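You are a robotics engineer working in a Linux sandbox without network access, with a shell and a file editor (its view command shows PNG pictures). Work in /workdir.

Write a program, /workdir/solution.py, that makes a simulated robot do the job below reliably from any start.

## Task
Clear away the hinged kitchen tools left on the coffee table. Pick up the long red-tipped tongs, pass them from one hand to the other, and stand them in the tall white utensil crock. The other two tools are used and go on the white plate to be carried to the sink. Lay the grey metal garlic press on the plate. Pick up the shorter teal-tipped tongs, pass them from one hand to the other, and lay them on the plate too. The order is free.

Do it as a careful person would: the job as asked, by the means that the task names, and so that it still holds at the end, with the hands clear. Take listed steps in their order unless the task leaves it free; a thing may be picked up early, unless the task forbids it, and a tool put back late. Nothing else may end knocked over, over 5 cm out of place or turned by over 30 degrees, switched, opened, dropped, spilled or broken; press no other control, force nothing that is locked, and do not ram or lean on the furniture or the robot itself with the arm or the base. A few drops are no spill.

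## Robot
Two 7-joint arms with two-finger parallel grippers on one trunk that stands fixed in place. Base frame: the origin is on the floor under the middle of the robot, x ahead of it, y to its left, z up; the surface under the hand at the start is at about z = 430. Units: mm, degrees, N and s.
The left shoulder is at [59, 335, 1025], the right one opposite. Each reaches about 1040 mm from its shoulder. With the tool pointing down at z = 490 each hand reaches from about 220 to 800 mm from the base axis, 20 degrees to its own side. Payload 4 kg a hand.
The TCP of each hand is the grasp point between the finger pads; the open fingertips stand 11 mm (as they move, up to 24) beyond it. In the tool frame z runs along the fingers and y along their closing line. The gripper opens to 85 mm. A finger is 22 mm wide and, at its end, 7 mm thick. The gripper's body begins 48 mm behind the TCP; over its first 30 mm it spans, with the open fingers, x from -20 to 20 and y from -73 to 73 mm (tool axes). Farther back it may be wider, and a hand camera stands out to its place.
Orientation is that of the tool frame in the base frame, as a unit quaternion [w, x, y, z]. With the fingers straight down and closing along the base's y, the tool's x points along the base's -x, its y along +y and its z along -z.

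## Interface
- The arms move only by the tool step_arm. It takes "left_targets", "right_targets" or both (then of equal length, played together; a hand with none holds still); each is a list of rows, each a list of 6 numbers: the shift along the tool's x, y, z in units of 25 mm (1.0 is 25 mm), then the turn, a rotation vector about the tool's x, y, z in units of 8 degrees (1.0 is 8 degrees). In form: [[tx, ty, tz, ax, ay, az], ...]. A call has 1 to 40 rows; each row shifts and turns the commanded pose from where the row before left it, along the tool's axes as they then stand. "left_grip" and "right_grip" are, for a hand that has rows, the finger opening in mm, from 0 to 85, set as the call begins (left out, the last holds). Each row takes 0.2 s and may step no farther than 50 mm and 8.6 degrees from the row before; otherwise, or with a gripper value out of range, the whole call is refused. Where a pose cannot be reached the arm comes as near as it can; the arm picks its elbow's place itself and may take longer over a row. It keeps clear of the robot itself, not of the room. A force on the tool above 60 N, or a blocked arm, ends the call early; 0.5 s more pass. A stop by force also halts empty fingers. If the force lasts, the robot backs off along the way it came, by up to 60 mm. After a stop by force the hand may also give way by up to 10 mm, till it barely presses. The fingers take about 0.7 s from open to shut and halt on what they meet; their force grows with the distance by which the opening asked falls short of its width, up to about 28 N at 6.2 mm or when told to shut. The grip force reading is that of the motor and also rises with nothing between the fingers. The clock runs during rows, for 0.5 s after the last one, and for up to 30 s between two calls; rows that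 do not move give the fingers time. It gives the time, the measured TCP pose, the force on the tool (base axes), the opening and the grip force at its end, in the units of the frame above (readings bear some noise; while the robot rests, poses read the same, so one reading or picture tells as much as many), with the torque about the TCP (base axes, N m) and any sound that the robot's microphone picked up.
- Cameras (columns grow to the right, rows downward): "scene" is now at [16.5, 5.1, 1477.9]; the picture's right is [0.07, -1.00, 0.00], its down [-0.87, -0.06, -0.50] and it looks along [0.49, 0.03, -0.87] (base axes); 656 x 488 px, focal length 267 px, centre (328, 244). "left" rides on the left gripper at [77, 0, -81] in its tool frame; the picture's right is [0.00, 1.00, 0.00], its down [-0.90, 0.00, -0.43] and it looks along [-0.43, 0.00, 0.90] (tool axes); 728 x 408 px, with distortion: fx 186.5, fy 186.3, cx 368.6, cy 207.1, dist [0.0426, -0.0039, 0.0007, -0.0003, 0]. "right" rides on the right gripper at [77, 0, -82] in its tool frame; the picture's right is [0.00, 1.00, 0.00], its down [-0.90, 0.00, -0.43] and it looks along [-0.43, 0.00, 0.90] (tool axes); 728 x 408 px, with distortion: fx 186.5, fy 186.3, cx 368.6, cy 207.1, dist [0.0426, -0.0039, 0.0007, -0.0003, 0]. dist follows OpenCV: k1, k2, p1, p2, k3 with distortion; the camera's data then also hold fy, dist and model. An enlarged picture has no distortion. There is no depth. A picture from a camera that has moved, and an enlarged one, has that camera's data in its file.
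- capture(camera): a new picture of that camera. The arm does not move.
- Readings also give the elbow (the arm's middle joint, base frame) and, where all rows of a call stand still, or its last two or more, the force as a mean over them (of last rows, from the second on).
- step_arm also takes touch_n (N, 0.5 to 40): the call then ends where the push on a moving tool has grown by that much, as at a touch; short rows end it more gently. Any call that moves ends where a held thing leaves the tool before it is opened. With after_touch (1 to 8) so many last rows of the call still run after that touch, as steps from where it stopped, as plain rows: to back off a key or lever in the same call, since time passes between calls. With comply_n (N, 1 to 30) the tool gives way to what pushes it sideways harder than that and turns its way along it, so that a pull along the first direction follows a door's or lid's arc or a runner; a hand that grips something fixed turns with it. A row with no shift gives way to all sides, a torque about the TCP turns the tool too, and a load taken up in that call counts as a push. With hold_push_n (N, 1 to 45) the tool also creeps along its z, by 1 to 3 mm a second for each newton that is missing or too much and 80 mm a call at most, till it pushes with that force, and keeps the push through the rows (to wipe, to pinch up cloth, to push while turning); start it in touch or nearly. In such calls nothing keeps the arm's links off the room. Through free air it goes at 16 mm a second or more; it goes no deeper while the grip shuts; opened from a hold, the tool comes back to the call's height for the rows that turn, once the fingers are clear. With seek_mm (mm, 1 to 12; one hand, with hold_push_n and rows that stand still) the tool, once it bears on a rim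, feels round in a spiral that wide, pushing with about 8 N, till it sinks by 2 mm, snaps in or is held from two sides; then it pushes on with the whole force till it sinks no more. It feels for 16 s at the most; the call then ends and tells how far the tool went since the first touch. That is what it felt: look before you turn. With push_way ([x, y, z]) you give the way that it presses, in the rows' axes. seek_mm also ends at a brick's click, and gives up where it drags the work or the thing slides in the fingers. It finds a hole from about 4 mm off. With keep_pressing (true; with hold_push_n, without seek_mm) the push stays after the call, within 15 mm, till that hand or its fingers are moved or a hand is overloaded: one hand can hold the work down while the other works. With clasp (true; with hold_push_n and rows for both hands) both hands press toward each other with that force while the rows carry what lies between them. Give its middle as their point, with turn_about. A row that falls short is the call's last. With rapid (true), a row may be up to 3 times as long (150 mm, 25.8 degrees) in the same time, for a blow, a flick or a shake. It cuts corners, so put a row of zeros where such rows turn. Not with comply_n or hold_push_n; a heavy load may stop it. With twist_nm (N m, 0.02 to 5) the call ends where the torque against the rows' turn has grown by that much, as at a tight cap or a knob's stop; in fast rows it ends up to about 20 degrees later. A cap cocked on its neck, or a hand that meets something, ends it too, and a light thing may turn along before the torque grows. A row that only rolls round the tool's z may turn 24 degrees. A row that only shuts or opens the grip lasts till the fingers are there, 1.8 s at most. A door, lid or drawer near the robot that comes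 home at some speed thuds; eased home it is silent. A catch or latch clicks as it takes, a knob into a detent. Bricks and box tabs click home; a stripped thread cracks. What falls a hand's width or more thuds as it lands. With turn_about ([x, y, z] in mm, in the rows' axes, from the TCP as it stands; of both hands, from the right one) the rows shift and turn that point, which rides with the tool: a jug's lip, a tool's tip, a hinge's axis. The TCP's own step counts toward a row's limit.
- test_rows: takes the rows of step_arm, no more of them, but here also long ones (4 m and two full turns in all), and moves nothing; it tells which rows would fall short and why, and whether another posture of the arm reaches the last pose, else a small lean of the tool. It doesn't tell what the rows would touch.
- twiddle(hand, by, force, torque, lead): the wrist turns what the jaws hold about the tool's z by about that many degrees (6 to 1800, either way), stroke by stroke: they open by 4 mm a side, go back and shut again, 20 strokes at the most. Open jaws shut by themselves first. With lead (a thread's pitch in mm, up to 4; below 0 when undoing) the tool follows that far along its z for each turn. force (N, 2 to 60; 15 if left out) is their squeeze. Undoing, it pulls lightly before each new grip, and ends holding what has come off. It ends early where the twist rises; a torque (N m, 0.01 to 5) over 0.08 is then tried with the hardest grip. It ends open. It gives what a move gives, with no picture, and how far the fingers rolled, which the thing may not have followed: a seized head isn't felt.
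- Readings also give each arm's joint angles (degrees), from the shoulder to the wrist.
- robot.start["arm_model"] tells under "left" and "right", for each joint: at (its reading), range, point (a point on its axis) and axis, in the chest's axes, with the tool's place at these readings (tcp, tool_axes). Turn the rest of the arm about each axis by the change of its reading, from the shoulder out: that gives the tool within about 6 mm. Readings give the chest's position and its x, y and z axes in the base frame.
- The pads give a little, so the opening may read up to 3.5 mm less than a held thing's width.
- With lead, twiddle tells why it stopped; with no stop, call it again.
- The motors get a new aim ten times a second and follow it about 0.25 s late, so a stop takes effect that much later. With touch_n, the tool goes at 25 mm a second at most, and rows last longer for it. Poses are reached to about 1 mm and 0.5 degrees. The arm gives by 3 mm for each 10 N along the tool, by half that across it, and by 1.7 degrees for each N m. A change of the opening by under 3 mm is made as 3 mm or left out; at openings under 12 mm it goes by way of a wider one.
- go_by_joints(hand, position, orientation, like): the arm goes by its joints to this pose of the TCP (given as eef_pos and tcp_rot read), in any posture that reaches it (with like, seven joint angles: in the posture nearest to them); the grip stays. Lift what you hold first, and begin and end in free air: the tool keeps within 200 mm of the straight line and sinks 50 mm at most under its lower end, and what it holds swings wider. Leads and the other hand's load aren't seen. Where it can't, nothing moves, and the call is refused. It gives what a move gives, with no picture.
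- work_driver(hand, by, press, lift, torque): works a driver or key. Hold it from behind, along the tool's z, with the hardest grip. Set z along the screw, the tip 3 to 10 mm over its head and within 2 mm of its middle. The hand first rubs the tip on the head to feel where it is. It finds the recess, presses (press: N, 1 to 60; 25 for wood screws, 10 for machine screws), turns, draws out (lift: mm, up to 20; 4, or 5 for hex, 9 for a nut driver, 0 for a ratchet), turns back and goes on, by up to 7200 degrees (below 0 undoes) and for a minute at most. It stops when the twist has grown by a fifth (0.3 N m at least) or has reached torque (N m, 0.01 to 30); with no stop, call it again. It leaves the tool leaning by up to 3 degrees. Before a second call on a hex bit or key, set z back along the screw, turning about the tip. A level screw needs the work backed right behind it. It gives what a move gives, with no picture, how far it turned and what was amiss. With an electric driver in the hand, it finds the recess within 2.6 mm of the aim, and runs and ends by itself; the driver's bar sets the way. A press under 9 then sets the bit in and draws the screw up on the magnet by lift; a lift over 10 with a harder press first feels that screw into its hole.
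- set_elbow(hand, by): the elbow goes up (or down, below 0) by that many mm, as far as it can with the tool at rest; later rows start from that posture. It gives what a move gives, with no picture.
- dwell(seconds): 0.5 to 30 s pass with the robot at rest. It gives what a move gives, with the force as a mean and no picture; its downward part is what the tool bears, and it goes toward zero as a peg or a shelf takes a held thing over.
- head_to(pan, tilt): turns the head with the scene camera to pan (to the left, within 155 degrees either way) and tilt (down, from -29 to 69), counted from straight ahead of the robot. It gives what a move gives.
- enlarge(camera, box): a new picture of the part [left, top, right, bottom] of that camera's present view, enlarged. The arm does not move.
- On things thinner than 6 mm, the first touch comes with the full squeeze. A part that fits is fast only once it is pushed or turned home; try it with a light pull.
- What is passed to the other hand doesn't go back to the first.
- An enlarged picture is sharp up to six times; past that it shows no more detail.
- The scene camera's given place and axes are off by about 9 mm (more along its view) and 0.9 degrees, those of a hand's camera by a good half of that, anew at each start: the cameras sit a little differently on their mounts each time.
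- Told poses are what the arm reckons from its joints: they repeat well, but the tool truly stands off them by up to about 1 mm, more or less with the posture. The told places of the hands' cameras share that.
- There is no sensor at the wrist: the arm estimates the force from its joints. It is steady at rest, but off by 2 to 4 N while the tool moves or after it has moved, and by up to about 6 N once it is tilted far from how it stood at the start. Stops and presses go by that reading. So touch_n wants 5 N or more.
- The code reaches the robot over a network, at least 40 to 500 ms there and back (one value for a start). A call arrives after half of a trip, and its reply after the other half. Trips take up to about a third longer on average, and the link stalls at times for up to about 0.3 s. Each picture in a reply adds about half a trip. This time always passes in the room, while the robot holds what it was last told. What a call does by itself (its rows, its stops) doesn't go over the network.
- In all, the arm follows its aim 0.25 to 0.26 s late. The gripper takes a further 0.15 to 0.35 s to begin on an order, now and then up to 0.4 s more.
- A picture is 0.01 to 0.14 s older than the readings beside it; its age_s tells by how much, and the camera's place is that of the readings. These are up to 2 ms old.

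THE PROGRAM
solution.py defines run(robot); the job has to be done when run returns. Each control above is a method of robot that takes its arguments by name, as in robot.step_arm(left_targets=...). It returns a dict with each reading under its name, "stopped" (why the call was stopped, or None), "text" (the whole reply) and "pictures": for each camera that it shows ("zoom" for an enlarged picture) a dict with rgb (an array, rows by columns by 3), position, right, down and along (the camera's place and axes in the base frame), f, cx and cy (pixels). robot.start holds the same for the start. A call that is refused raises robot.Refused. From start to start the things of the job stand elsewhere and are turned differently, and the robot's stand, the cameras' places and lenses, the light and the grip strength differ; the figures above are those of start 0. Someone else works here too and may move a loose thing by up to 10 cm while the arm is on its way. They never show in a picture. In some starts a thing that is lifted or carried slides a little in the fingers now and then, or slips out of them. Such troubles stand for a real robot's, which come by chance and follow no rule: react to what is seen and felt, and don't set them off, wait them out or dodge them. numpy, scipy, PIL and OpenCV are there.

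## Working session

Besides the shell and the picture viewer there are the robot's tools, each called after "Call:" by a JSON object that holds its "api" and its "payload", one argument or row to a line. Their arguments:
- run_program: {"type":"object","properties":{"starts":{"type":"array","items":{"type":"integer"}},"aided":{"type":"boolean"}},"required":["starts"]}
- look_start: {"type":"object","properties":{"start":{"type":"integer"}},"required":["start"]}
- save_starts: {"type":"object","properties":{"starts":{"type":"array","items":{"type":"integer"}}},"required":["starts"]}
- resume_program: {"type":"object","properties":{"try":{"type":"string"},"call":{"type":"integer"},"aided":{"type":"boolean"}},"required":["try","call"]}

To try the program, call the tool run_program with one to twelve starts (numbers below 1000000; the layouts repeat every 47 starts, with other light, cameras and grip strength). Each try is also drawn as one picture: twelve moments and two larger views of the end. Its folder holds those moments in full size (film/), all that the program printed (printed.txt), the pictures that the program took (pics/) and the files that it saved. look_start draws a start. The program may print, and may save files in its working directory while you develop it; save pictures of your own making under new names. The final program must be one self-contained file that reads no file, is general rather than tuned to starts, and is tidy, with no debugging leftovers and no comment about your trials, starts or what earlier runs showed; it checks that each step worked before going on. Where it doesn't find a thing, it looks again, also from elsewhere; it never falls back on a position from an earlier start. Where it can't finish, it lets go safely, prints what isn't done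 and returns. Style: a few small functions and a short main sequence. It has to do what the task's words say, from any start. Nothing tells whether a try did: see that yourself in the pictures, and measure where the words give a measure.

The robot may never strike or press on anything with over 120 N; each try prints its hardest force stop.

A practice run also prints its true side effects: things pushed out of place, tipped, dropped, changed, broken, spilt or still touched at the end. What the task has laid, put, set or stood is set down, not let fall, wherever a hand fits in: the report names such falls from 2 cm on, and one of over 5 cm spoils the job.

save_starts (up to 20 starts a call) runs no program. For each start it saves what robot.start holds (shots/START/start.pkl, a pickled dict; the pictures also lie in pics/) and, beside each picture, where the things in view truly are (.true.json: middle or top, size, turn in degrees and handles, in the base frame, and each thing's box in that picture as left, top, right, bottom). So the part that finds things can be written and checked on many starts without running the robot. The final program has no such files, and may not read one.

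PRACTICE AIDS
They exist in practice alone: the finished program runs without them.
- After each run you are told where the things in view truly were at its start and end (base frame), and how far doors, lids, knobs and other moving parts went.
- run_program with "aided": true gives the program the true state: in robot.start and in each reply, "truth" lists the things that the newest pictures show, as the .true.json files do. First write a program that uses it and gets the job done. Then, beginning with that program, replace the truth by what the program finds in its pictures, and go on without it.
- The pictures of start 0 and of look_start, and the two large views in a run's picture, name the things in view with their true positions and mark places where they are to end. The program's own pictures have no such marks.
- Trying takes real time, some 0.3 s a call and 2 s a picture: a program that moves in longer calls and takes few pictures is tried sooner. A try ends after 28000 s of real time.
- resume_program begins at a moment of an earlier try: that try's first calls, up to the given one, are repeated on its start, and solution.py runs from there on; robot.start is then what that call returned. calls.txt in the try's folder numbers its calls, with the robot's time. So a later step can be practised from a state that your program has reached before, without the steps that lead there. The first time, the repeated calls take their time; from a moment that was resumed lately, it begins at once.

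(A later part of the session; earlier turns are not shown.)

View /workdir/dev/m.png

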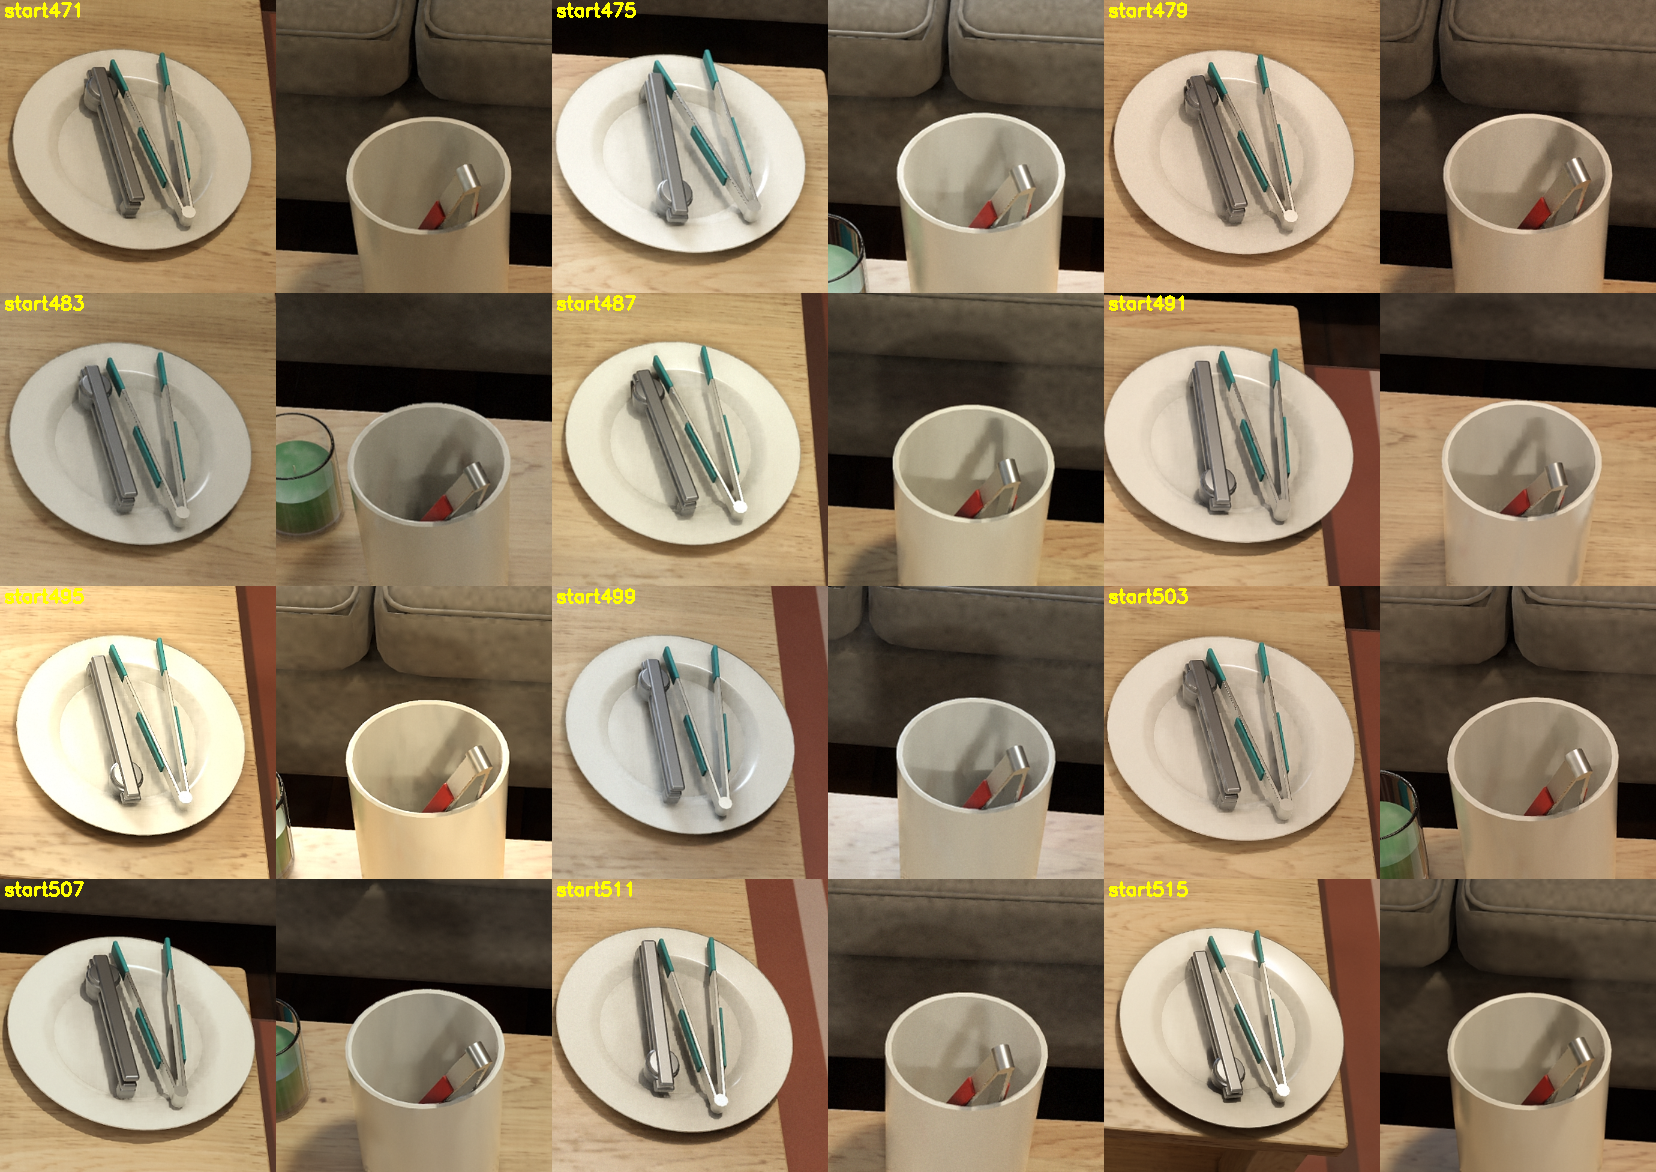

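Call:
{"api": "run_program", "payload": {
  "starts": [472,476,480,484,488,492,496,500,504,508,512,516]
}}

```text
start 472: the program ran to its end; ended at 226 s after 135 calls; force stops 0; side effects: none; picture: runs/026_start472/film.png
truly, at the start (base frame, mm): kitchen tongs middle [632.0, 237.0, 439.0], turned -151.0 degrees; utensil crock middle [859.0, 90.0, 515.0], turned 118.0 degrees; garlic press middle [518.0, 60.0, 442.0], turned 94.0 degrees; serving plate middle [693.0, -191.0, 442.0], turned 17.0 degrees; pastry tongs middle [489.0, 248.0, 439.0], turned 177.0 degrees
truly, at the end (base frame, mm): kitchen tongs middle [849.0, 62.0, 557.0], turned 130.0 degrees; utensil crock middle [859.0, 90.0, 515.0], turned 118.0 degrees; garlic press middle [690.0, -169.0, 452.0], turned 102.0 degrees; serving plate middle [693.0, -191.0, 442.0], turned 17.0 degrees; pastry tongs middle [692.0, -208.0, 459.0], turned -77.0 degrees; book Country Kitchens middle [607.0, 510.0, 442.0], turned 84.0 degrees; succulent middle [817.0, 500.0, 482.0], turned 0.0 degrees
truly, parts that move: pastry tongs arm turns from 0 (shut) to 14 (open) degrees: -0 at the start, -0 to 13.5 on the way, -0 at the end; kitchen tongs arm turns from 0 (shut) to 14 (open) degrees: -0 at the start, -0 to 13.5 on the way, -0 at the end; garlic press lever turns from 0 (shut) to 150 (open) degrees: -0 at the start, -0 to -0 on the way, -0 at the end
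All three tools are cleared away.

start 476: the program ran to its end; ended at 335 s after 209 calls; force stops 0; side effects: none; picture: runs/026_start476/film.png
truly, at the start (base frame, mm): kitchen tongs middle [718.0, 175.0, 439.0], turned 0.0 degrees; utensil crock middle [847.0, 84.0, 515.0], turned -49.0 degrees; garlic press middle [486.0, 103.0, 442.0], turned 136.0 degrees; serving plate middle [869.0, -282.0, 442.0], turned 177.0 degrees; pastry tongs middle [616.0, 233.0, 439.0], turned 178.0 degrees
truly, at the end (base frame, mm): kitchen tongs middle [830.0, 59.0, 557.0], turned 118.0 degrees; utensil crock middle [847.0, 84.0, 515.0], turned -49.0 degrees; garlic press middle [867.0, -262.0, 453.0], turned 93.0 degrees; serving plate middle [869.0, -282.0, 442.0], turned 177.0 degrees; pastry tongs middle [865.0, -308.0, 459.0], turned -85.0 degrees; book Country Kitchens middle [653.0, 460.0, 442.0], turned 84.0 degrees
truly, parts that move: pastry tongs arm turns from 0 (shut) to 14 (open) degrees: -0 at the start, -0 to 13.5 on the way, -0 at the end; garlic press lever turns from 0 (shut) to 150 (open) degrees: -0 at the start, -0 to -0 on the way, -0 at the end; kitchen tongs arm turns from 0 (shut) to 14 (open) degrees: -0 at the start, -0 to 13.5 on the way, -0 at the end
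the garlic press slipped out of the right hand
the teal tongs slipped out of the left hand
no way to grip the red tongs
All three tools are cleared away.

start 480: the program ran to its end; ended at 237 s after 141 calls; force stops 0; side effects: none; picture: runs/026_start480/film.png
truly, at the start (base frame, mm): kitchen tongs middle [631.0, 273.0, 439.0], turned -1.0 degrees; utensil crock middle [874.0, 224.0, 515.0], turned -42.0 degrees; garlic press middle [770.0, 85.0, 442.0], turned -97.0 degrees; serving plate middle [654.0, -131.0, 442.0], turned -151.0 degrees; pastry tongs middle [528.0, 224.0, 439.0], turned 161.0 degrees
truly, at the end (base frame, mm): kitchen tongs middle [862.0, 196.0, 557.0], turned 129.0 degrees; utensil crock middle [874.0, 224.0, 515.0], turned -42.0 degrees; garlic press middle [651.0, -109.0, 452.0], turned -81.0 degrees; serving plate middle [654.0, -131.0, 442.0], turned -151.0 degrees; pastry tongs middle [656.0, -156.0, 459.0], turned -71.0 degrees; book Country Kitchens middle [640.0, 608.0, 442.0], turned 84.0 degrees
truly, parts that move: pastry tongs arm turns from 0 (shut) to 14 (open) degrees: -0 at the start, -0 to 13.5 on the way, -0 at the end; kitchen tongs arm turns from 0 (shut) to 14 (open) degrees: -0 at the start, -0 to 13.5 on the way, -0 at the end; garlic press lever turns from 0 (shut) to 150 (open) degrees: -0 at the start, -0 to -0 on the way, -0 at the end
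All three tools are cleared away.

start 484: the program ran to its end; ended at 367 s after 201 calls; force stops 0; side effects: none; picture: runs/026_start484/film.png
truly, at the start (base frame, mm): kitchen tongs middle [760.0, 175.0, 439.0], turned 0.0 degrees; utensil crock middle [889.0, 88.0, 515.0], turned -159.0 degrees; garlic press middle [768.0, -45.0, 442.0], turned 86.0 degrees; serving plate middle [651.0, -269.0, 442.0], turned -138.0 degrees; pastry tongs middle [547.0, 267.0, 439.0], turned 54.0 degrees; book Country Kitchens middle [695.0, 460.0, 442.0], turned 84.0 degrees; pastry tongs arm middle [562.0, 291.0, 439.0], turned to -0.0 degrees (shut 0.0, open 14.0); succulent middle [905.0, 450.0, 482.0], turned 0.0 degrees
truly, at the end (base frame, mm): kitchen tongs middle [875.0, 61.0, 557.0], turned 123.0 degrees; utensil crock middle [889.0, 88.0, 515.0], turned -159.0 degrees; garlic press middle [645.0, -246.0, 453.0], turned 97.0 degrees; serving plate middle [651.0, -269.0, 442.0], turned -138.0 degrees; pastry tongs middle [655.0, -289.0, 459.0], turned -76.0 degrees; book Country Kitchens middle [695.0, 460.0, 442.0], turned 84.0 degrees; pastry tongs arm middle [664.0, -316.0, 461.0], turned to -0.0 degrees (shut 0.0, open 14.0); garlic press lever middle [664.0, -244.0, 466.0], turned to -0.0 degrees (shut 0.0, open 150.0)
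truly, parts that move: pastry tongs arm turns from 0 (shut) to 14 (open) degrees: -0 at the start, -0 to 13.5 on the way, -0 at the end; garlic press lever turns from 0 (shut) to 150 (open) degrees: -0 at the start, -0 to -0 on the way, -0 at the end; kitchen tongs arm turns from 0 (shut) to 14 (open) degrees: -0 at the start, -0 to 13.5 on the way, -0 at the end
the teal tongs slipped out of the left hand
the red tongs slipped out of the left hand
All three tools are cleared away.

start 488: the program ran to its end; ended at 285 s after 138 calls; force stops 0; side effects: none; picture: runs/026_start488/film.png
truly, at the start (base frame, mm): kitchen tongs middle [610.0, 298.0, 439.0], turned -156.0 degrees; utensil crock middle [849.0, 103.0, 515.0], turned 162.0 degrees; garlic press middle [526.0, 76.0, 442.0], turned -104.0 degrees; serving plate middle [595.0, -163.0, 442.0], turned 72.0 degrees; pastry tongs middle [487.0, 250.0, 439.0], turned -178.0 degrees; book Country Kitchens middle [539.0, 560.0, 442.0], turned 84.0 degrees; succulent middle [749.0, 550.0, 482.0], turned 0.0 degrees; kitchen tongs arm middle [578.0, 282.0, 439.0], turned to -0.0 degrees (shut 0.0, open 14.0); jar candle middle [799.0, 340.0, 475.0], turned 0.0 degrees; pastry tongs arm middle [459.0, 247.0, 439.0], turned to -0.0 degrees (shut 0.0, open 14.0)
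truly, at the end (base frame, mm): kitchen tongs middle [832.0, 78.0, 557.0], turned 119.0 degrees; utensil crock middle [849.0, 103.0, 515.0], turned 162.0 degrees; garlic press middle [583.0, -150.0, 451.0], turned -71.0 degrees; serving plate middle [595.0, -163.0, 442.0], turned 72.0 degrees; pastry tongs middle [600.0, -196.0, 460.0], turned -72.0 degrees; book Country Kitchens middle [539.0, 560.0, 442.0], turned 84.0 degrees; succulent middle [749.0, 550.0, 482.0], turned 0.0 degrees; pastry tongs arm middle [611.0, -223.0, 462.0], turned to -0.0 degrees (shut 0.0, open 14.0); garlic press lever middle [567.0, -159.0, 464.0], turned to -0.0 degrees (shut 0.0, open 150.0)
truly, parts that move: kitchen tongs arm turns from 0 (shut) to 14 (open) degrees: -0 at the start, -0 to 13.5 on the way, -0 at the end; pastry tongs arm turns from 0 (shut) to 14 (open) degrees: -0 at the start, -0 to 13.5 on the way, -0 at the end; garlic press lever turns from 0 (shut) to 150 (open) degrees: -0 at the start, -0 to -0 on the way, -0 at the end
All three tools are cleared away.

start 492: the program ran to its end; ended at 236 s after 138 calls; force stops 0; side effects: none; picture: runs/026_start492/film.png
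truly, at the start (base frame, mm): kitchen tongs middle [594.0, 311.0, 439.0], turned -174.0 degrees; utensil crock middle [763.0, 191.0, 515.0], turned -155.0 degrees; garlic press middle [561.0, 60.0, 442.0], turned 90.0 degrees; serving plate middle [657.0, -179.0, 442.0], turned 18.0 degrees; pastry tongs middle [490.0, 286.0, 439.0], turned -8.0 degrees; succulent middle [750.0, 550.0, 482.0], turned 0.0 degrees; kitchen tongs arm middle [559.0, 306.0, 439.0], turned to -0.0 degrees (shut 0.0, open 14.0); jar candle middle [800.0, 340.0, 475.0], turned 0.0 degrees; garlic press lever middle [579.0, 60.0, 457.0], turned to -0.0 degrees (shut 0.0, open 150.0); book Country Kitchens middle [540.0, 560.0, 442.0], turned 84.0 degrees; pastry tongs arm middle [518.0, 284.0, 439.0], turned to -0.0 degrees (shut 0.0, open 14.0)
truly, at the end (base frame, mm): kitchen tongs middle [753.0, 163.0, 557.0], turned 133.0 degrees; utensil crock middle [763.0, 191.0, 515.0], turned -155.0 degrees; garlic press middle [654.0, -156.0, 452.0], turned 104.0 degrees; serving plate middle [657.0, -179.0, 442.0], turned 18.0 degrees; pastry tongs middle [660.0, -196.0, 459.0], turned -76.0 degrees; book Country Kitchens middle [540.0, 560.0, 442.0], turned 84.0 degrees; succulent middle [750.0, 550.0, 482.0], turned 0.0 degrees; pastry tongs arm middle [669.0, -223.0, 460.0], turned to -0.0 degrees (shut 0.0, open 14.0)
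truly, parts that move: kitchen tongs arm turns from 0 (shut) to 14 (open) degrees: -0 at the start, -0 to 13.5 on the way, -0 at the end; garlic press lever turns from 0 (shut) to 150 (open) degrees: -0 at the start, -0 to 0.2 on the way, -0 at the end; pastry tongs arm turns from 0 (shut) to 14 (open) degrees: -0 at the start, -0 to 13.5 on the way, -0 at the end
All three tools are cleared away.

start 496: the program ran to its end; ended at 234 s after 137 calls; force stops 0; side effects: none; picture: runs/026_start496/film.png
truly, at the start (base frame, mm): kitchen tongs middle [609.0, 174.0, 439.0], turned -18.0 degrees; utensil crock middle [913.0, -55.0, 515.0], turned -14.0 degrees; garlic press middle [590.0, 10.0, 442.0], turned 90.0 degrees; serving plate middle [643.0, -208.0, 442.0], turned -142.0 degrees; pastry tongs middle [498.0, 206.0, 439.0], turned 0.0 degrees; garlic press lever middle [608.0, 10.0, 457.0], turned to -0.0 degrees (shut 0.0, open 150.0)
truly, at the end (base frame, mm): kitchen tongs middle [891.0, -75.0, 557.0], turned 104.0 degrees; utensil crock middle [913.0, -55.0, 515.0], turned -14.0 degrees; garlic press middle [632.0, -187.0, 453.0], turned 102.0 degrees; serving plate middle [643.0, -208.0, 442.0], turned -142.0 degrees; pastry tongs middle [641.0, -225.0, 459.0], turned -78.0 degrees; book Country Kitchens middle [569.0, 510.0, 442.0], turned 84.0 degrees; succulent middle [779.0, 500.0, 482.0], turned 0.0 degrees; pastry tongs arm middle [649.0, -252.0, 460.0], turned to -0.0 degrees (shut 0.0, open 14.0)
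truly, parts that move: garlic press lever turns from 0 (shut) to 150 (open) degrees: -0 at the start, -0 to -0 on the way, -0 at the end; pastry tongs arm turns from 0 (shut) to 14 (open) degrees: -0 at the start, -0 to 13.5 on the way, -0 at the end; kitchen tongs arm turns from 0 (shut) to 14 (open) degrees: -0 at the start, -0 to 13.5 on the way, -0 at the end
All three tools are cleared away.

start 500: the program ran to its end; ended at 222 s after 138 calls; force stops 0; side effects: none; picture: runs/026_start500/film.png
truly, at the start (base frame, mm): kitchen tongs middle [709.0, 286.0, 439.0], turned -14.0 degrees; utensil crock middle [862.0, 88.0, 515.0], turned 15.0 degrees; garlic press middle [429.0, 123.0, 442.0], turned -165.0 degrees; serving plate middle [559.0, -176.0, 442.0], turned -152.0 degrees; pastry tongs middle [466.0, 327.0, 439.0], turned -109.0 degrees; book Country Kitchens middle [625.0, 560.0, 442.0], turned 84.0 degrees; kitchen tongs arm middle [744.0, 279.0, 439.0], turned to -0.0 degrees (shut 0.0, open 14.0); pastry tongs arm middle [458.0, 300.0, 438.0], turned to -0.0 degrees (shut 0.0, open 14.0); succulent middle [835.0, 550.0, 482.0], turned 0.0 degrees; garlic press lever middle [424.0, 140.0, 457.0], turned to -0.0 degrees (shut 0.0, open 150.0)
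truly, at the end (base frame, mm): kitchen tongs middle [837.0, 60.0, 563.0], turned 114.0 degrees; utensil crock middle [862.0, 88.0, 515.0], turned 15.0 degrees; garlic press middle [553.0, -155.0, 452.0], turned 108.0 degrees; serving plate middle [559.0, -176.0, 442.0], turned -152.0 degrees; pastry tongs middle [568.0, -193.0, 459.0], turned -64.0 degrees; book Country Kitchens middle [625.0, 560.0, 442.0], turned 84.0 degrees; pastry tongs arm middle [583.0, -217.0, 460.0], turned to -0.0 degrees (shut 0.0, open 14.0)
truly, parts that move: kitchen tongs arm turns from 0 (shut) to 14 (open) degrees: -0 at the start, -0 to 13.5 on the way, -0 at the end; pastry tongs arm turns from 0 (shut) to 14 (open) degrees: -0 at the start, -0 to 13.5 on the way, -0 at the end; garlic press lever turns from 0 (shut) to 150 (open) degrees: -0 at the start, -0 to 0.1 on the way, -0 at the end
All three tools are cleared away.

start 504: the program ran to its end; ended at 259 s after 157 calls; force stops 0; side effects: pastry tongs tipped; picture: runs/026_start504/film.png
truly, at the start (base frame, mm): kitchen tongs middle [679.0, 275.0, 439.0], turned 0.0 degrees; utensil crock middle [880.0, 59.0, 515.0], turned -2.0 degrees; garlic press middle [543.0, -60.0, 442.0], turned 26.0 degrees; serving plate middle [779.0, -197.0, 442.0], turned 171.0 degrees; pastry tongs middle [494.0, 187.0, 439.0], turned 106.0 degrees; garlic press lever middle [551.0, -76.0, 457.0], turned to -0.0 degrees (shut 0.0, open 150.0)
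truly, at the end (base frame, mm): kitchen tongs middle [864.0, 35.0, 558.0], turned 122.0 degrees; utensil crock middle [880.0, 59.0, 515.0], turned -2.0 degrees; garlic press middle [771.0, -177.0, 452.0], turned -79.0 degrees; serving plate middle [779.0, -197.0, 442.0], turned 171.0 degrees; pastry tongs middle [787.0, -239.0, 461.0], turned 106.0 degrees; book Country Kitchens middle [614.0, 560.0, 442.0], turned 84.0 degrees
truly, parts that move: garlic press lever turns from 0 (shut) to 150 (open) degrees: -0 at the start, -0 to -0 on the way, -0 at the end; pastry tongs arm turns from 0 (shut) to 14 (open) degrees: -0 at the start, -0 to 13.5 on the way, -0 at the end; kitchen tongs arm turns from 0 (shut) to 14 (open) degrees: -0 at the start, -0 to 13.5 on the way, -0 at the end
the teal tongs slipped out of the left hand
All three tools are cleared away.

start 508: the program ran to its end; ended at 250 s after 137 calls; force stops 0; side effects: none; picture: runs/026_start508/film.png
truly, at the start (base frame, mm): kitchen tongs middle [618.0, 286.0, 439.0], turned -7.0 degrees; utensil crock middle [905.0, 183.0, 515.0], turned 64.0 degrees; garlic press middle [657.0, 106.0, 442.0], turned -79.0 degrees; serving plate middle [771.0, -141.0, 442.0], turned 81.0 degrees; pastry tongs middle [479.0, 99.0, 439.0], turned 168.0 degrees
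truly, at the end (base frame, mm): kitchen tongs middle [893.0, 156.0, 557.0], turned 127.0 degrees; utensil crock middle [905.0, 183.0, 515.0], turned 64.0 degrees; garlic press middle [763.0, -122.0, 452.0], turned -75.0 degrees; serving plate middle [771.0, -141.0, 442.0], turned 80.0 degrees; pastry tongs middle [775.0, -157.0, 459.0], turned -75.0 degrees; book Country Kitchens middle [590.0, 574.0, 442.0], turned 84.0 degrees; succulent middle [800.0, 564.0, 482.0], turned 0.0 degrees
truly, parts that move: kitchen tongs arm turns from 0 (shut) to 14 (open) degrees: -0 at the start, -0 to 13.5 on the way, -0 at the end; garlic press lever turns from 0 (shut) to 150 (open) degrees: -0 at the start, -0 to -0 on the way, -0 at the end; pastry tongs arm turns from 0 (shut) to 14 (open) degrees: -0 at the start, -0 to 13.5 on the way, -0 at the end
All three tools are cleared away.

start 512: the program ran to its end; ended at 253 s after 155 calls; force stops 0; side effects: none; picture: runs/026_start512/film.png
truly, at the start (base frame, mm): kitchen tongs middle [739.0, 181.0, 439.0], turned -175.0 degrees; utensil crock middle [865.0, 24.0, 515.0], turned 95.0 degrees; garlic press middle [663.0, 33.0, 442.0], turned 4.0 degrees; serving plate middle [667.0, -236.0, 442.0], turned -89.0 degrees; pastry tongs middle [528.0, 53.0, 439.0], turned 14.0 degrees
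truly, at the end (base frame, mm): kitchen tongs middle [845.0, 0.0, 557.0], turned 109.0 degrees; utensil crock middle [865.0, 24.0, 515.0], turned 95.0 degrees; garlic press middle [661.0, -218.0, 452.0], turned -81.0 degrees; serving plate middle [668.0, -236.0, 442.0], turned -89.0 degrees; pastry tongs middle [671.0, -253.0, 459.0], turned -81.0 degrees; book Country Kitchens middle [640.0, 436.0, 442.0], turned 84.0 degrees; pastry tongs arm middle [677.0, -280.0, 460.0], turned to -0.0 degrees (shut 0.0, open 14.0); garlic press lever middle [643.0, -221.0, 465.0], turned to -0.0 degrees (shut 0.0, open 150.0)
truly, parts that move: garlic press lever turns from 0 (shut) to 150 (open) degrees: -0 at the start, -0 to -0 on the way, -0 at the end; pastry tongs arm turns from 0 (shut) to 14 (open) degrees: -0 at the start, -0 to 13.5 on the way, -0 at the end; kitchen tongs arm turns from 0 (shut) to 14 (open) degrees: -0 at the start, -0 to 13.5 on the way, -0 at the end
the red tongs slipped out of the left hand
All three tools are cleared away.

start 516: the program ran to its end; ended at 238 s after 137 calls; force stops 0; side effects: none; picture: runs/026_start516/film.png
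truly, at the start (base frame, mm): kitchen tongs middle [664.0, 267.0, 439.0], turned -88.0 degrees; utensil crock middle [807.0, 80.0, 515.0], turned -126.0 degrees; garlic press middle [501.0, -13.0, 442.0], turned -102.0 degrees; serving plate middle [663.0, -204.0, 442.0], turned 95.0 degrees; pastry tongs middle [466.0, 207.0, 439.0], turned 9.0 degrees
truly, at the end (base frame, mm): kitchen tongs middle [795.0, 53.0, 557.0], turned 129.0 degrees; utensil crock middle [807.0, 80.0, 515.0], turned -126.0 degrees; garlic press middle [655.0, -188.0, 451.0], turned -77.0 degrees; serving plate middle [664.0, -204.0, 442.0], turned 95.0 degrees; pastry tongs middle [665.0, -229.0, 459.0], turned -77.0 degrees; book Country Kitchens middle [590.0, 495.0, 442.0], turned 84.0 degrees; pastry tongs arm middle [674.0, -256.0, 461.0], turned to -0.0 degrees (shut 0.0, open 14.0); succulent middle [800.0, 485.0, 482.0], turned 0.0 degrees; garlic press lever middle [637.0, -193.0, 465.0], turned to -0.0 degrees (shut 0.0, open 150.0)
truly, parts that move: pastry tongs arm turns from 0 (shut) to 14 (open) degrees: -0 at the start, -0 to 13.5 on the way, -0 at the end; garlic press lever turns from 0 (shut) to 150 (open) degrees: -0 at the start, -0 to -0 on the way, -0 at the end; kitchen tongs arm turns from 0 (shut) to 14 (open) degrees: -0 at the start, -0 to 13.5 on the way, -0 at the end
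All three tools are cleared away.
```

View /workdir/runs/026_start504/film.png

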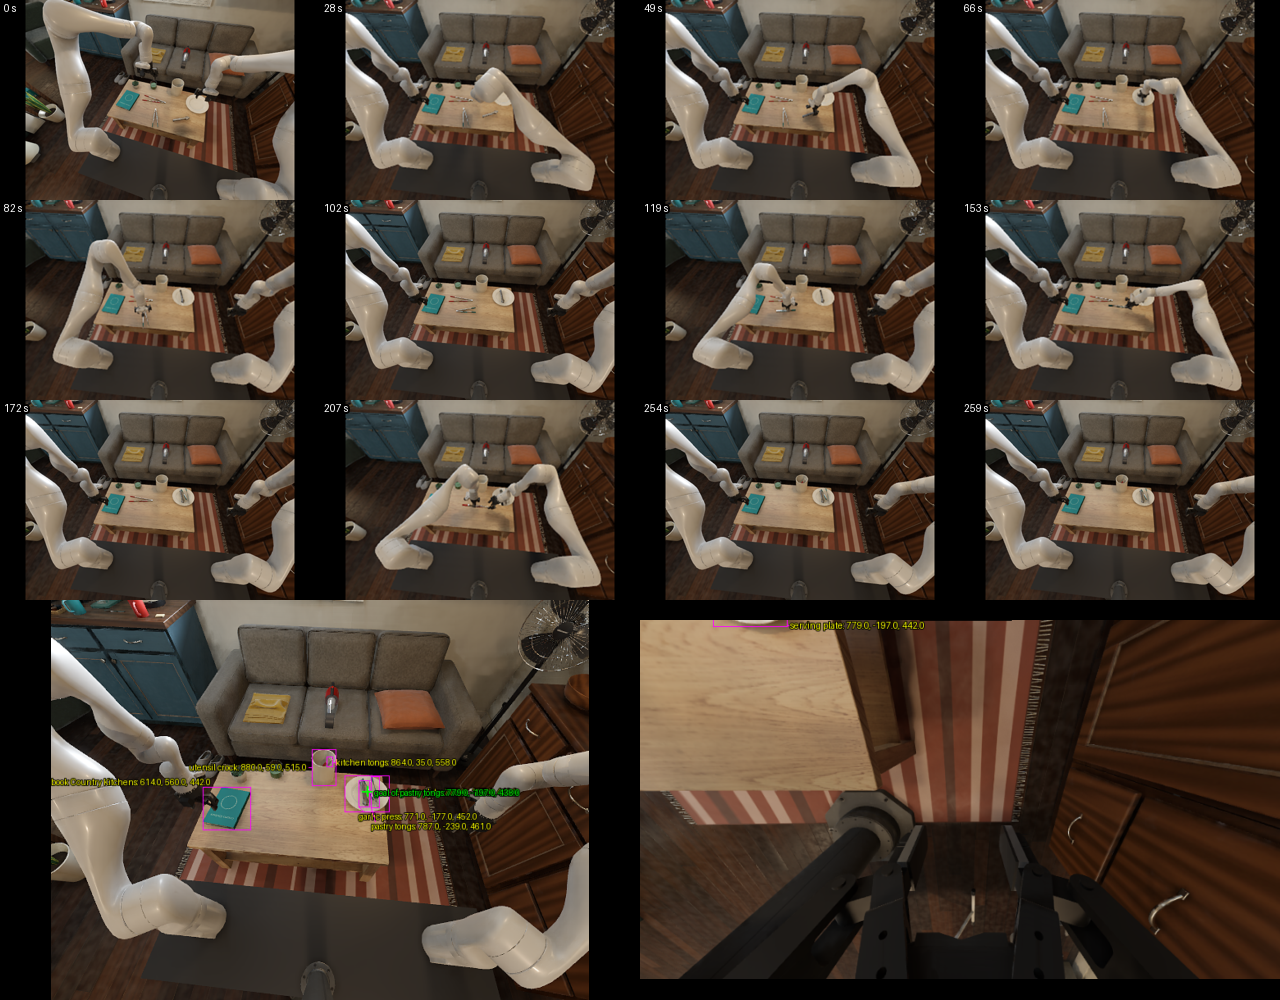

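```bash
cd /workdir && cat runs/026_start504/calls.txt | cut -c1-220 | head -120; ls runs/026_start504/pics | grep -v json | tr '\n' ' '
```

```text
1 1.2 s head_to
2 1.3 s test_rows
3 7.3 s step_arm
4 7.5 s test_rows
5 13.5 s step_arm
6 13.6 s test_rows
7 18.0 s step_arm
8 18.1 s capture
9 18.4 s test_rows
10 22.9 s step_arm
11 23.1 s test_rows
12 28.1 s step_arm
13 28.2 s capture
14 28.4 s test_rows
15 33.6 s step_arm
16 33.7 s capture
17 33.9 s enlarge
18 38.4 s test_rows
19 42.9 s step_arm
20 43.0 s capture
21 43.4 s test_rows
22 49.5 s step_arm
23 49.6 s capture
24 50.9 s step_arm
25 53.3 s step_arm
26 54.5 s step_arm
27 55.9 s step_arm
28 56.0 s test_rows
29 60.0 s step_arm
30 60.1 s capture
31 60.3 s test_rows
32 61.5 s step_arm
33 64.7 s step_arm
34 65.9 s step_arm
35 67.3 s step_arm
36 67.4 s test_rows
37 71.6 s step_arm
38 71.7 s capture
39 71.9 s enlarge
40 75.7 s capture
41 75.9 s enlarge
42 76.3 s test_rows
43 81.7 s step_arm
44 81.8 s capture
45 82.2 s test_rows
46 83.8 s step_arm
47 83.9 s capture
48 85.3 s step_arm
49 87.7 s step_arm
50 90.4 s step_arm
51 91.6 s step_arm
52 91.7 s test_rows
53 94.9 s step_arm
54 96.3 s step_arm
55 97.7 s step_arm
56 97.8 s test_rows
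57 101.5 s step_arm
58 101.6 s capture
59 101.7 s enlarge
60 104.9 s capture
61 105.1 s enlarge
62 105.9 s capture
63 106.1 s enlarge
64 106.4 s test_rows
65 110.7 s step_arm
66 110.8 s capture
67 111.1 s test_rows
68 112.7 s step_arm
69 112.8 s capture
70 114.3 s step_arm
71 116.9 s step_arm
72 118.8 s step_arm
73 120.0 s step_arm
74 120.1 s test_rows
75 125.7 s step_arm
76 125.8 s test_rows
77 130.4 s step_arm
78 130.6 s capture
79 131.6 s step_arm
80 131.7 s test_rows
81 135.9 s step_arm
82 136.1 s test_rows
83 140.5 s step_arm
84 141.5 s step_arm
85 143.9 s step_arm
86 145.5 s step_arm
87 147.1 s step_arm
88 148.5 s step_arm
89 148.6 s test_rows
90 152.8 s step_arm
91 152.9 s test_rows
92 156.3 s step_arm
93 156.4 s capture
94 156.6 s test_rows
95 158.4 s step_arm
96 161.1 s step_arm
97 162.5 s step_arm
98 163.9 s step_arm
99 164.1 s test_rows
100 167.7 s step_arm
101 167.8 s capture
102 167.9 s enlarge
103 171.3 s capture
104 171.4 s enlarge
105 172.3 s capture
106 172.4 s enlarge
107 172.8 s test_rows
108 176.8 s step_arm
109 176.9 s capture
110 177.3 s test_rows
111 179.0 s step_arm
112 179.1 s capture
113 181.1 s step_arm
114 183.7 s step_arm
115 186.3 s step_arm
116 188.3 s step_arm
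117 188.4 s test_rows
118 191.1 s step_arm
119 191.2 s test_rows
120 195.8 s step_arm
000_left.png 000_right.png 000_scene.png 010_left.png 017_right.png 021_scene.png 022_zoom.png 026_right.png 030_right.png 039_right.png 049_scene.png 050_zoom.png 051_scene.png 052_zoom.png 056_left.png 059_left.png 073_scene.png 074_zoom.png 075_scene.png 076_zoom.png 077_scene.png 078_zoom.png 081_left.png 085_left.png 096_right.png 114_right.png 123_scene.png 124_zoom.png 125_scene.png 126_zoom.png 127_scene.png 128_zoom.png 131_left.png 134_left.png 145_right.png 164_left.png 165_zoom.png 178_scene.png 179_zoom.png 180_scene.png 181_zoom.png 182_scene.png 183_zoom.png 184_scene.png 185_zoom.png 
```

```bash
cd /workdir && wc -l src/* && cat src/d_*.py
```

```text
  175 src/a_head.py
  184 src/b_see.py
  143 src/c_motion.py
  100 src/d_look.py
  325 src/e_job.py
  927 total


# ---------------------------------------------------------------- looking

def calibrate(arms, hand):
    """Learn where a hand's camera really sits."""
    arms.camera_error[hand] = np.zeros(3)
    for y in (50, -40, 140):
        arms.travel(hand, frame(650, y, 700, pitch=-45) @ DOWN, **{hand + "_grip": 85})
        score, error = find_mount(arms.picture(hand), arms.pose(hand))
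        if score > 0.75:
            arms.camera_error[hand] = error
            break
    arms.park(hand)


def zoom(arms, camera, around, half_x, half_y, height=60):
    """An enlarged picture of a box that stands on a level frame."""
    whole = arms.picture(camera)
    pixels = project(whole, placed(around, list(product((-half_x, half_x), (-half_y, half_y), (0, height)))))
    size = np.array(whole["rgb"].shape[1::-1])
    first = np.clip(pixels.min(axis=0), 0, size - 40)
    return arms.picture(camera, [int(edge) for edge in (*first, *np.clip(pixels.max(axis=0), first + 40, size))])


def take_stock(arms, camera):
    """All things that one camera can find on the table, on the plate and in the crock.

    The rug's pale stripes look much like the press, whose fit therefore counts less off the table.
    """
    table, world = zoom(arms, camera, *AREA), {}
    edges = find_edges(table)
    on_table = np.clip(0.6 - beyond_table(edges, cell_places(*AREA)) / 100, 0, 1)
    for name in (PLATE, CROCK, RED, TEAL, PRESS):
        tongs = {tool: world[tool] for tool in (RED, TEAL) if tool in world and name == PRESS}
        score, pose = find(painted_over(table, tongs), name, *AREA, weight=on_table if name == PRESS else 1)
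        if score > (0.46 if name in LENGTH else 0.35):
            world[name] = pose
        if name in arms.lifted and HOME[name] == PLATE and PLATE in world:
            close = painted_over(zoom(arms, camera, world[PLATE], 150, 150), tongs)
            close_score, pose = find(close, name, raised(world[PLATE], ABOVE_TABLE[name]), 66, 66)
            if close_score > max(0.35, score - 0.1):
                world[name] = pose
    if RED not in world and CROCK in world:
        mouth = raised(world[CROCK], HEIGHT[CROCK])
        rgb, _ = flatten(zoom(arms, camera, mouth, 120, 120), mouth, 80, 80)
        if cues(RED, rgb)[0].sum() * CELL ** 2 > 25:
            world[RED] = world[CROCK] @ frame(z=LENGTH[RED], pitch=90)
    return {**world, "edges": edges, "clutter": find_clutter(table, edges)}


def survey(arms):
    """Look at the table with the head camera, and with the hands' cameras for what it misses."""
    for hand in SIDE:
        if hand not in arms.camera_error:
            calibrate(arms, hand)
    arms.world = take_stock(arms, "scene")
    for hand in SIDE:
        if not all(name in arms.world for name in HEIGHT):
            arms.travel(hand, frame(600, 180 * SIDE[hand], 830, pitch=-15) @ DOWN, **{hand + "_grip": 85})
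            arms.world = {**take_stock(arms, hand), **arms.world}
            arms.park(hand)


def look_again(arms, name, picture):
    """Find a thing again in a hand camera's picture; return how far it is from its old place."""
    old = arms.world[name]
    score, new = find(picture, name, middle(name, old), 140, 140, range(-44, 45, 2))
    if score < 0.32 or norm((middle(name, new) - middle(name, old))[:2, 3]) > 150:
        raise Setback(f"the {name} is not where it was")
    for tool in LENGTH:
        if name == PLATE and overhang(arms.world, tool) < 45:
            arms.world[tool] = new @ inv(old) @ arms.world[tool]
    arms.world[name] = new
    return apart(name, old, new)


def trust_hand_camera(arms, tool, old):
    """If a tool is nearly where the head camera put it, take the rest to be off by as much."""
    shift = (middle(tool, arms.world[tool]) - middle(tool, old))[:3, 3]
    error = arms.camera_error.get("scene", 0) + shift
    if apart(tool, frame(*shift) @ old, arms.world[tool]) < 10 and norm(error) < 45 and old[2, 3] < TABLE + 5:
        arms.camera_error["scene"] = error
        arms.world["clutter"][:, :2] += shift[:2]
        for name in HEIGHT.keys() & arms.world.keys() - {tool}:
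            arms.world[name] = frame(*shift) @ arms.world[name]


def look_at_load(arms, hand, picture):
    """See from the side how held tongs sit in a hand; return by how much they have slid."""
    tool, in_hand = arms.load[hand]
    held = arms.pose(hand) @ in_hand
    facing = np.sign((picture["position"] - held[:3, 3]) @ held[:3, 1])
    face = frame(LENGTH[tool] / 2, 7 * facing, 9, roll=90)
    score, seen = match(picture, tool, side_view, held @ face, 60, 90, np.arange(-39, 40, 1.5))
    slid = inv(arms.pose(hand)) @ seen @ inv(face)
    if score < 0.3 or abs(placed(inv(slid), [(0, 0, 12)])[0, 2] - 9) > 25:
        return 0
    arms.load[hand] = tool, slid
    return apart(tool, in_hand, slid)
```

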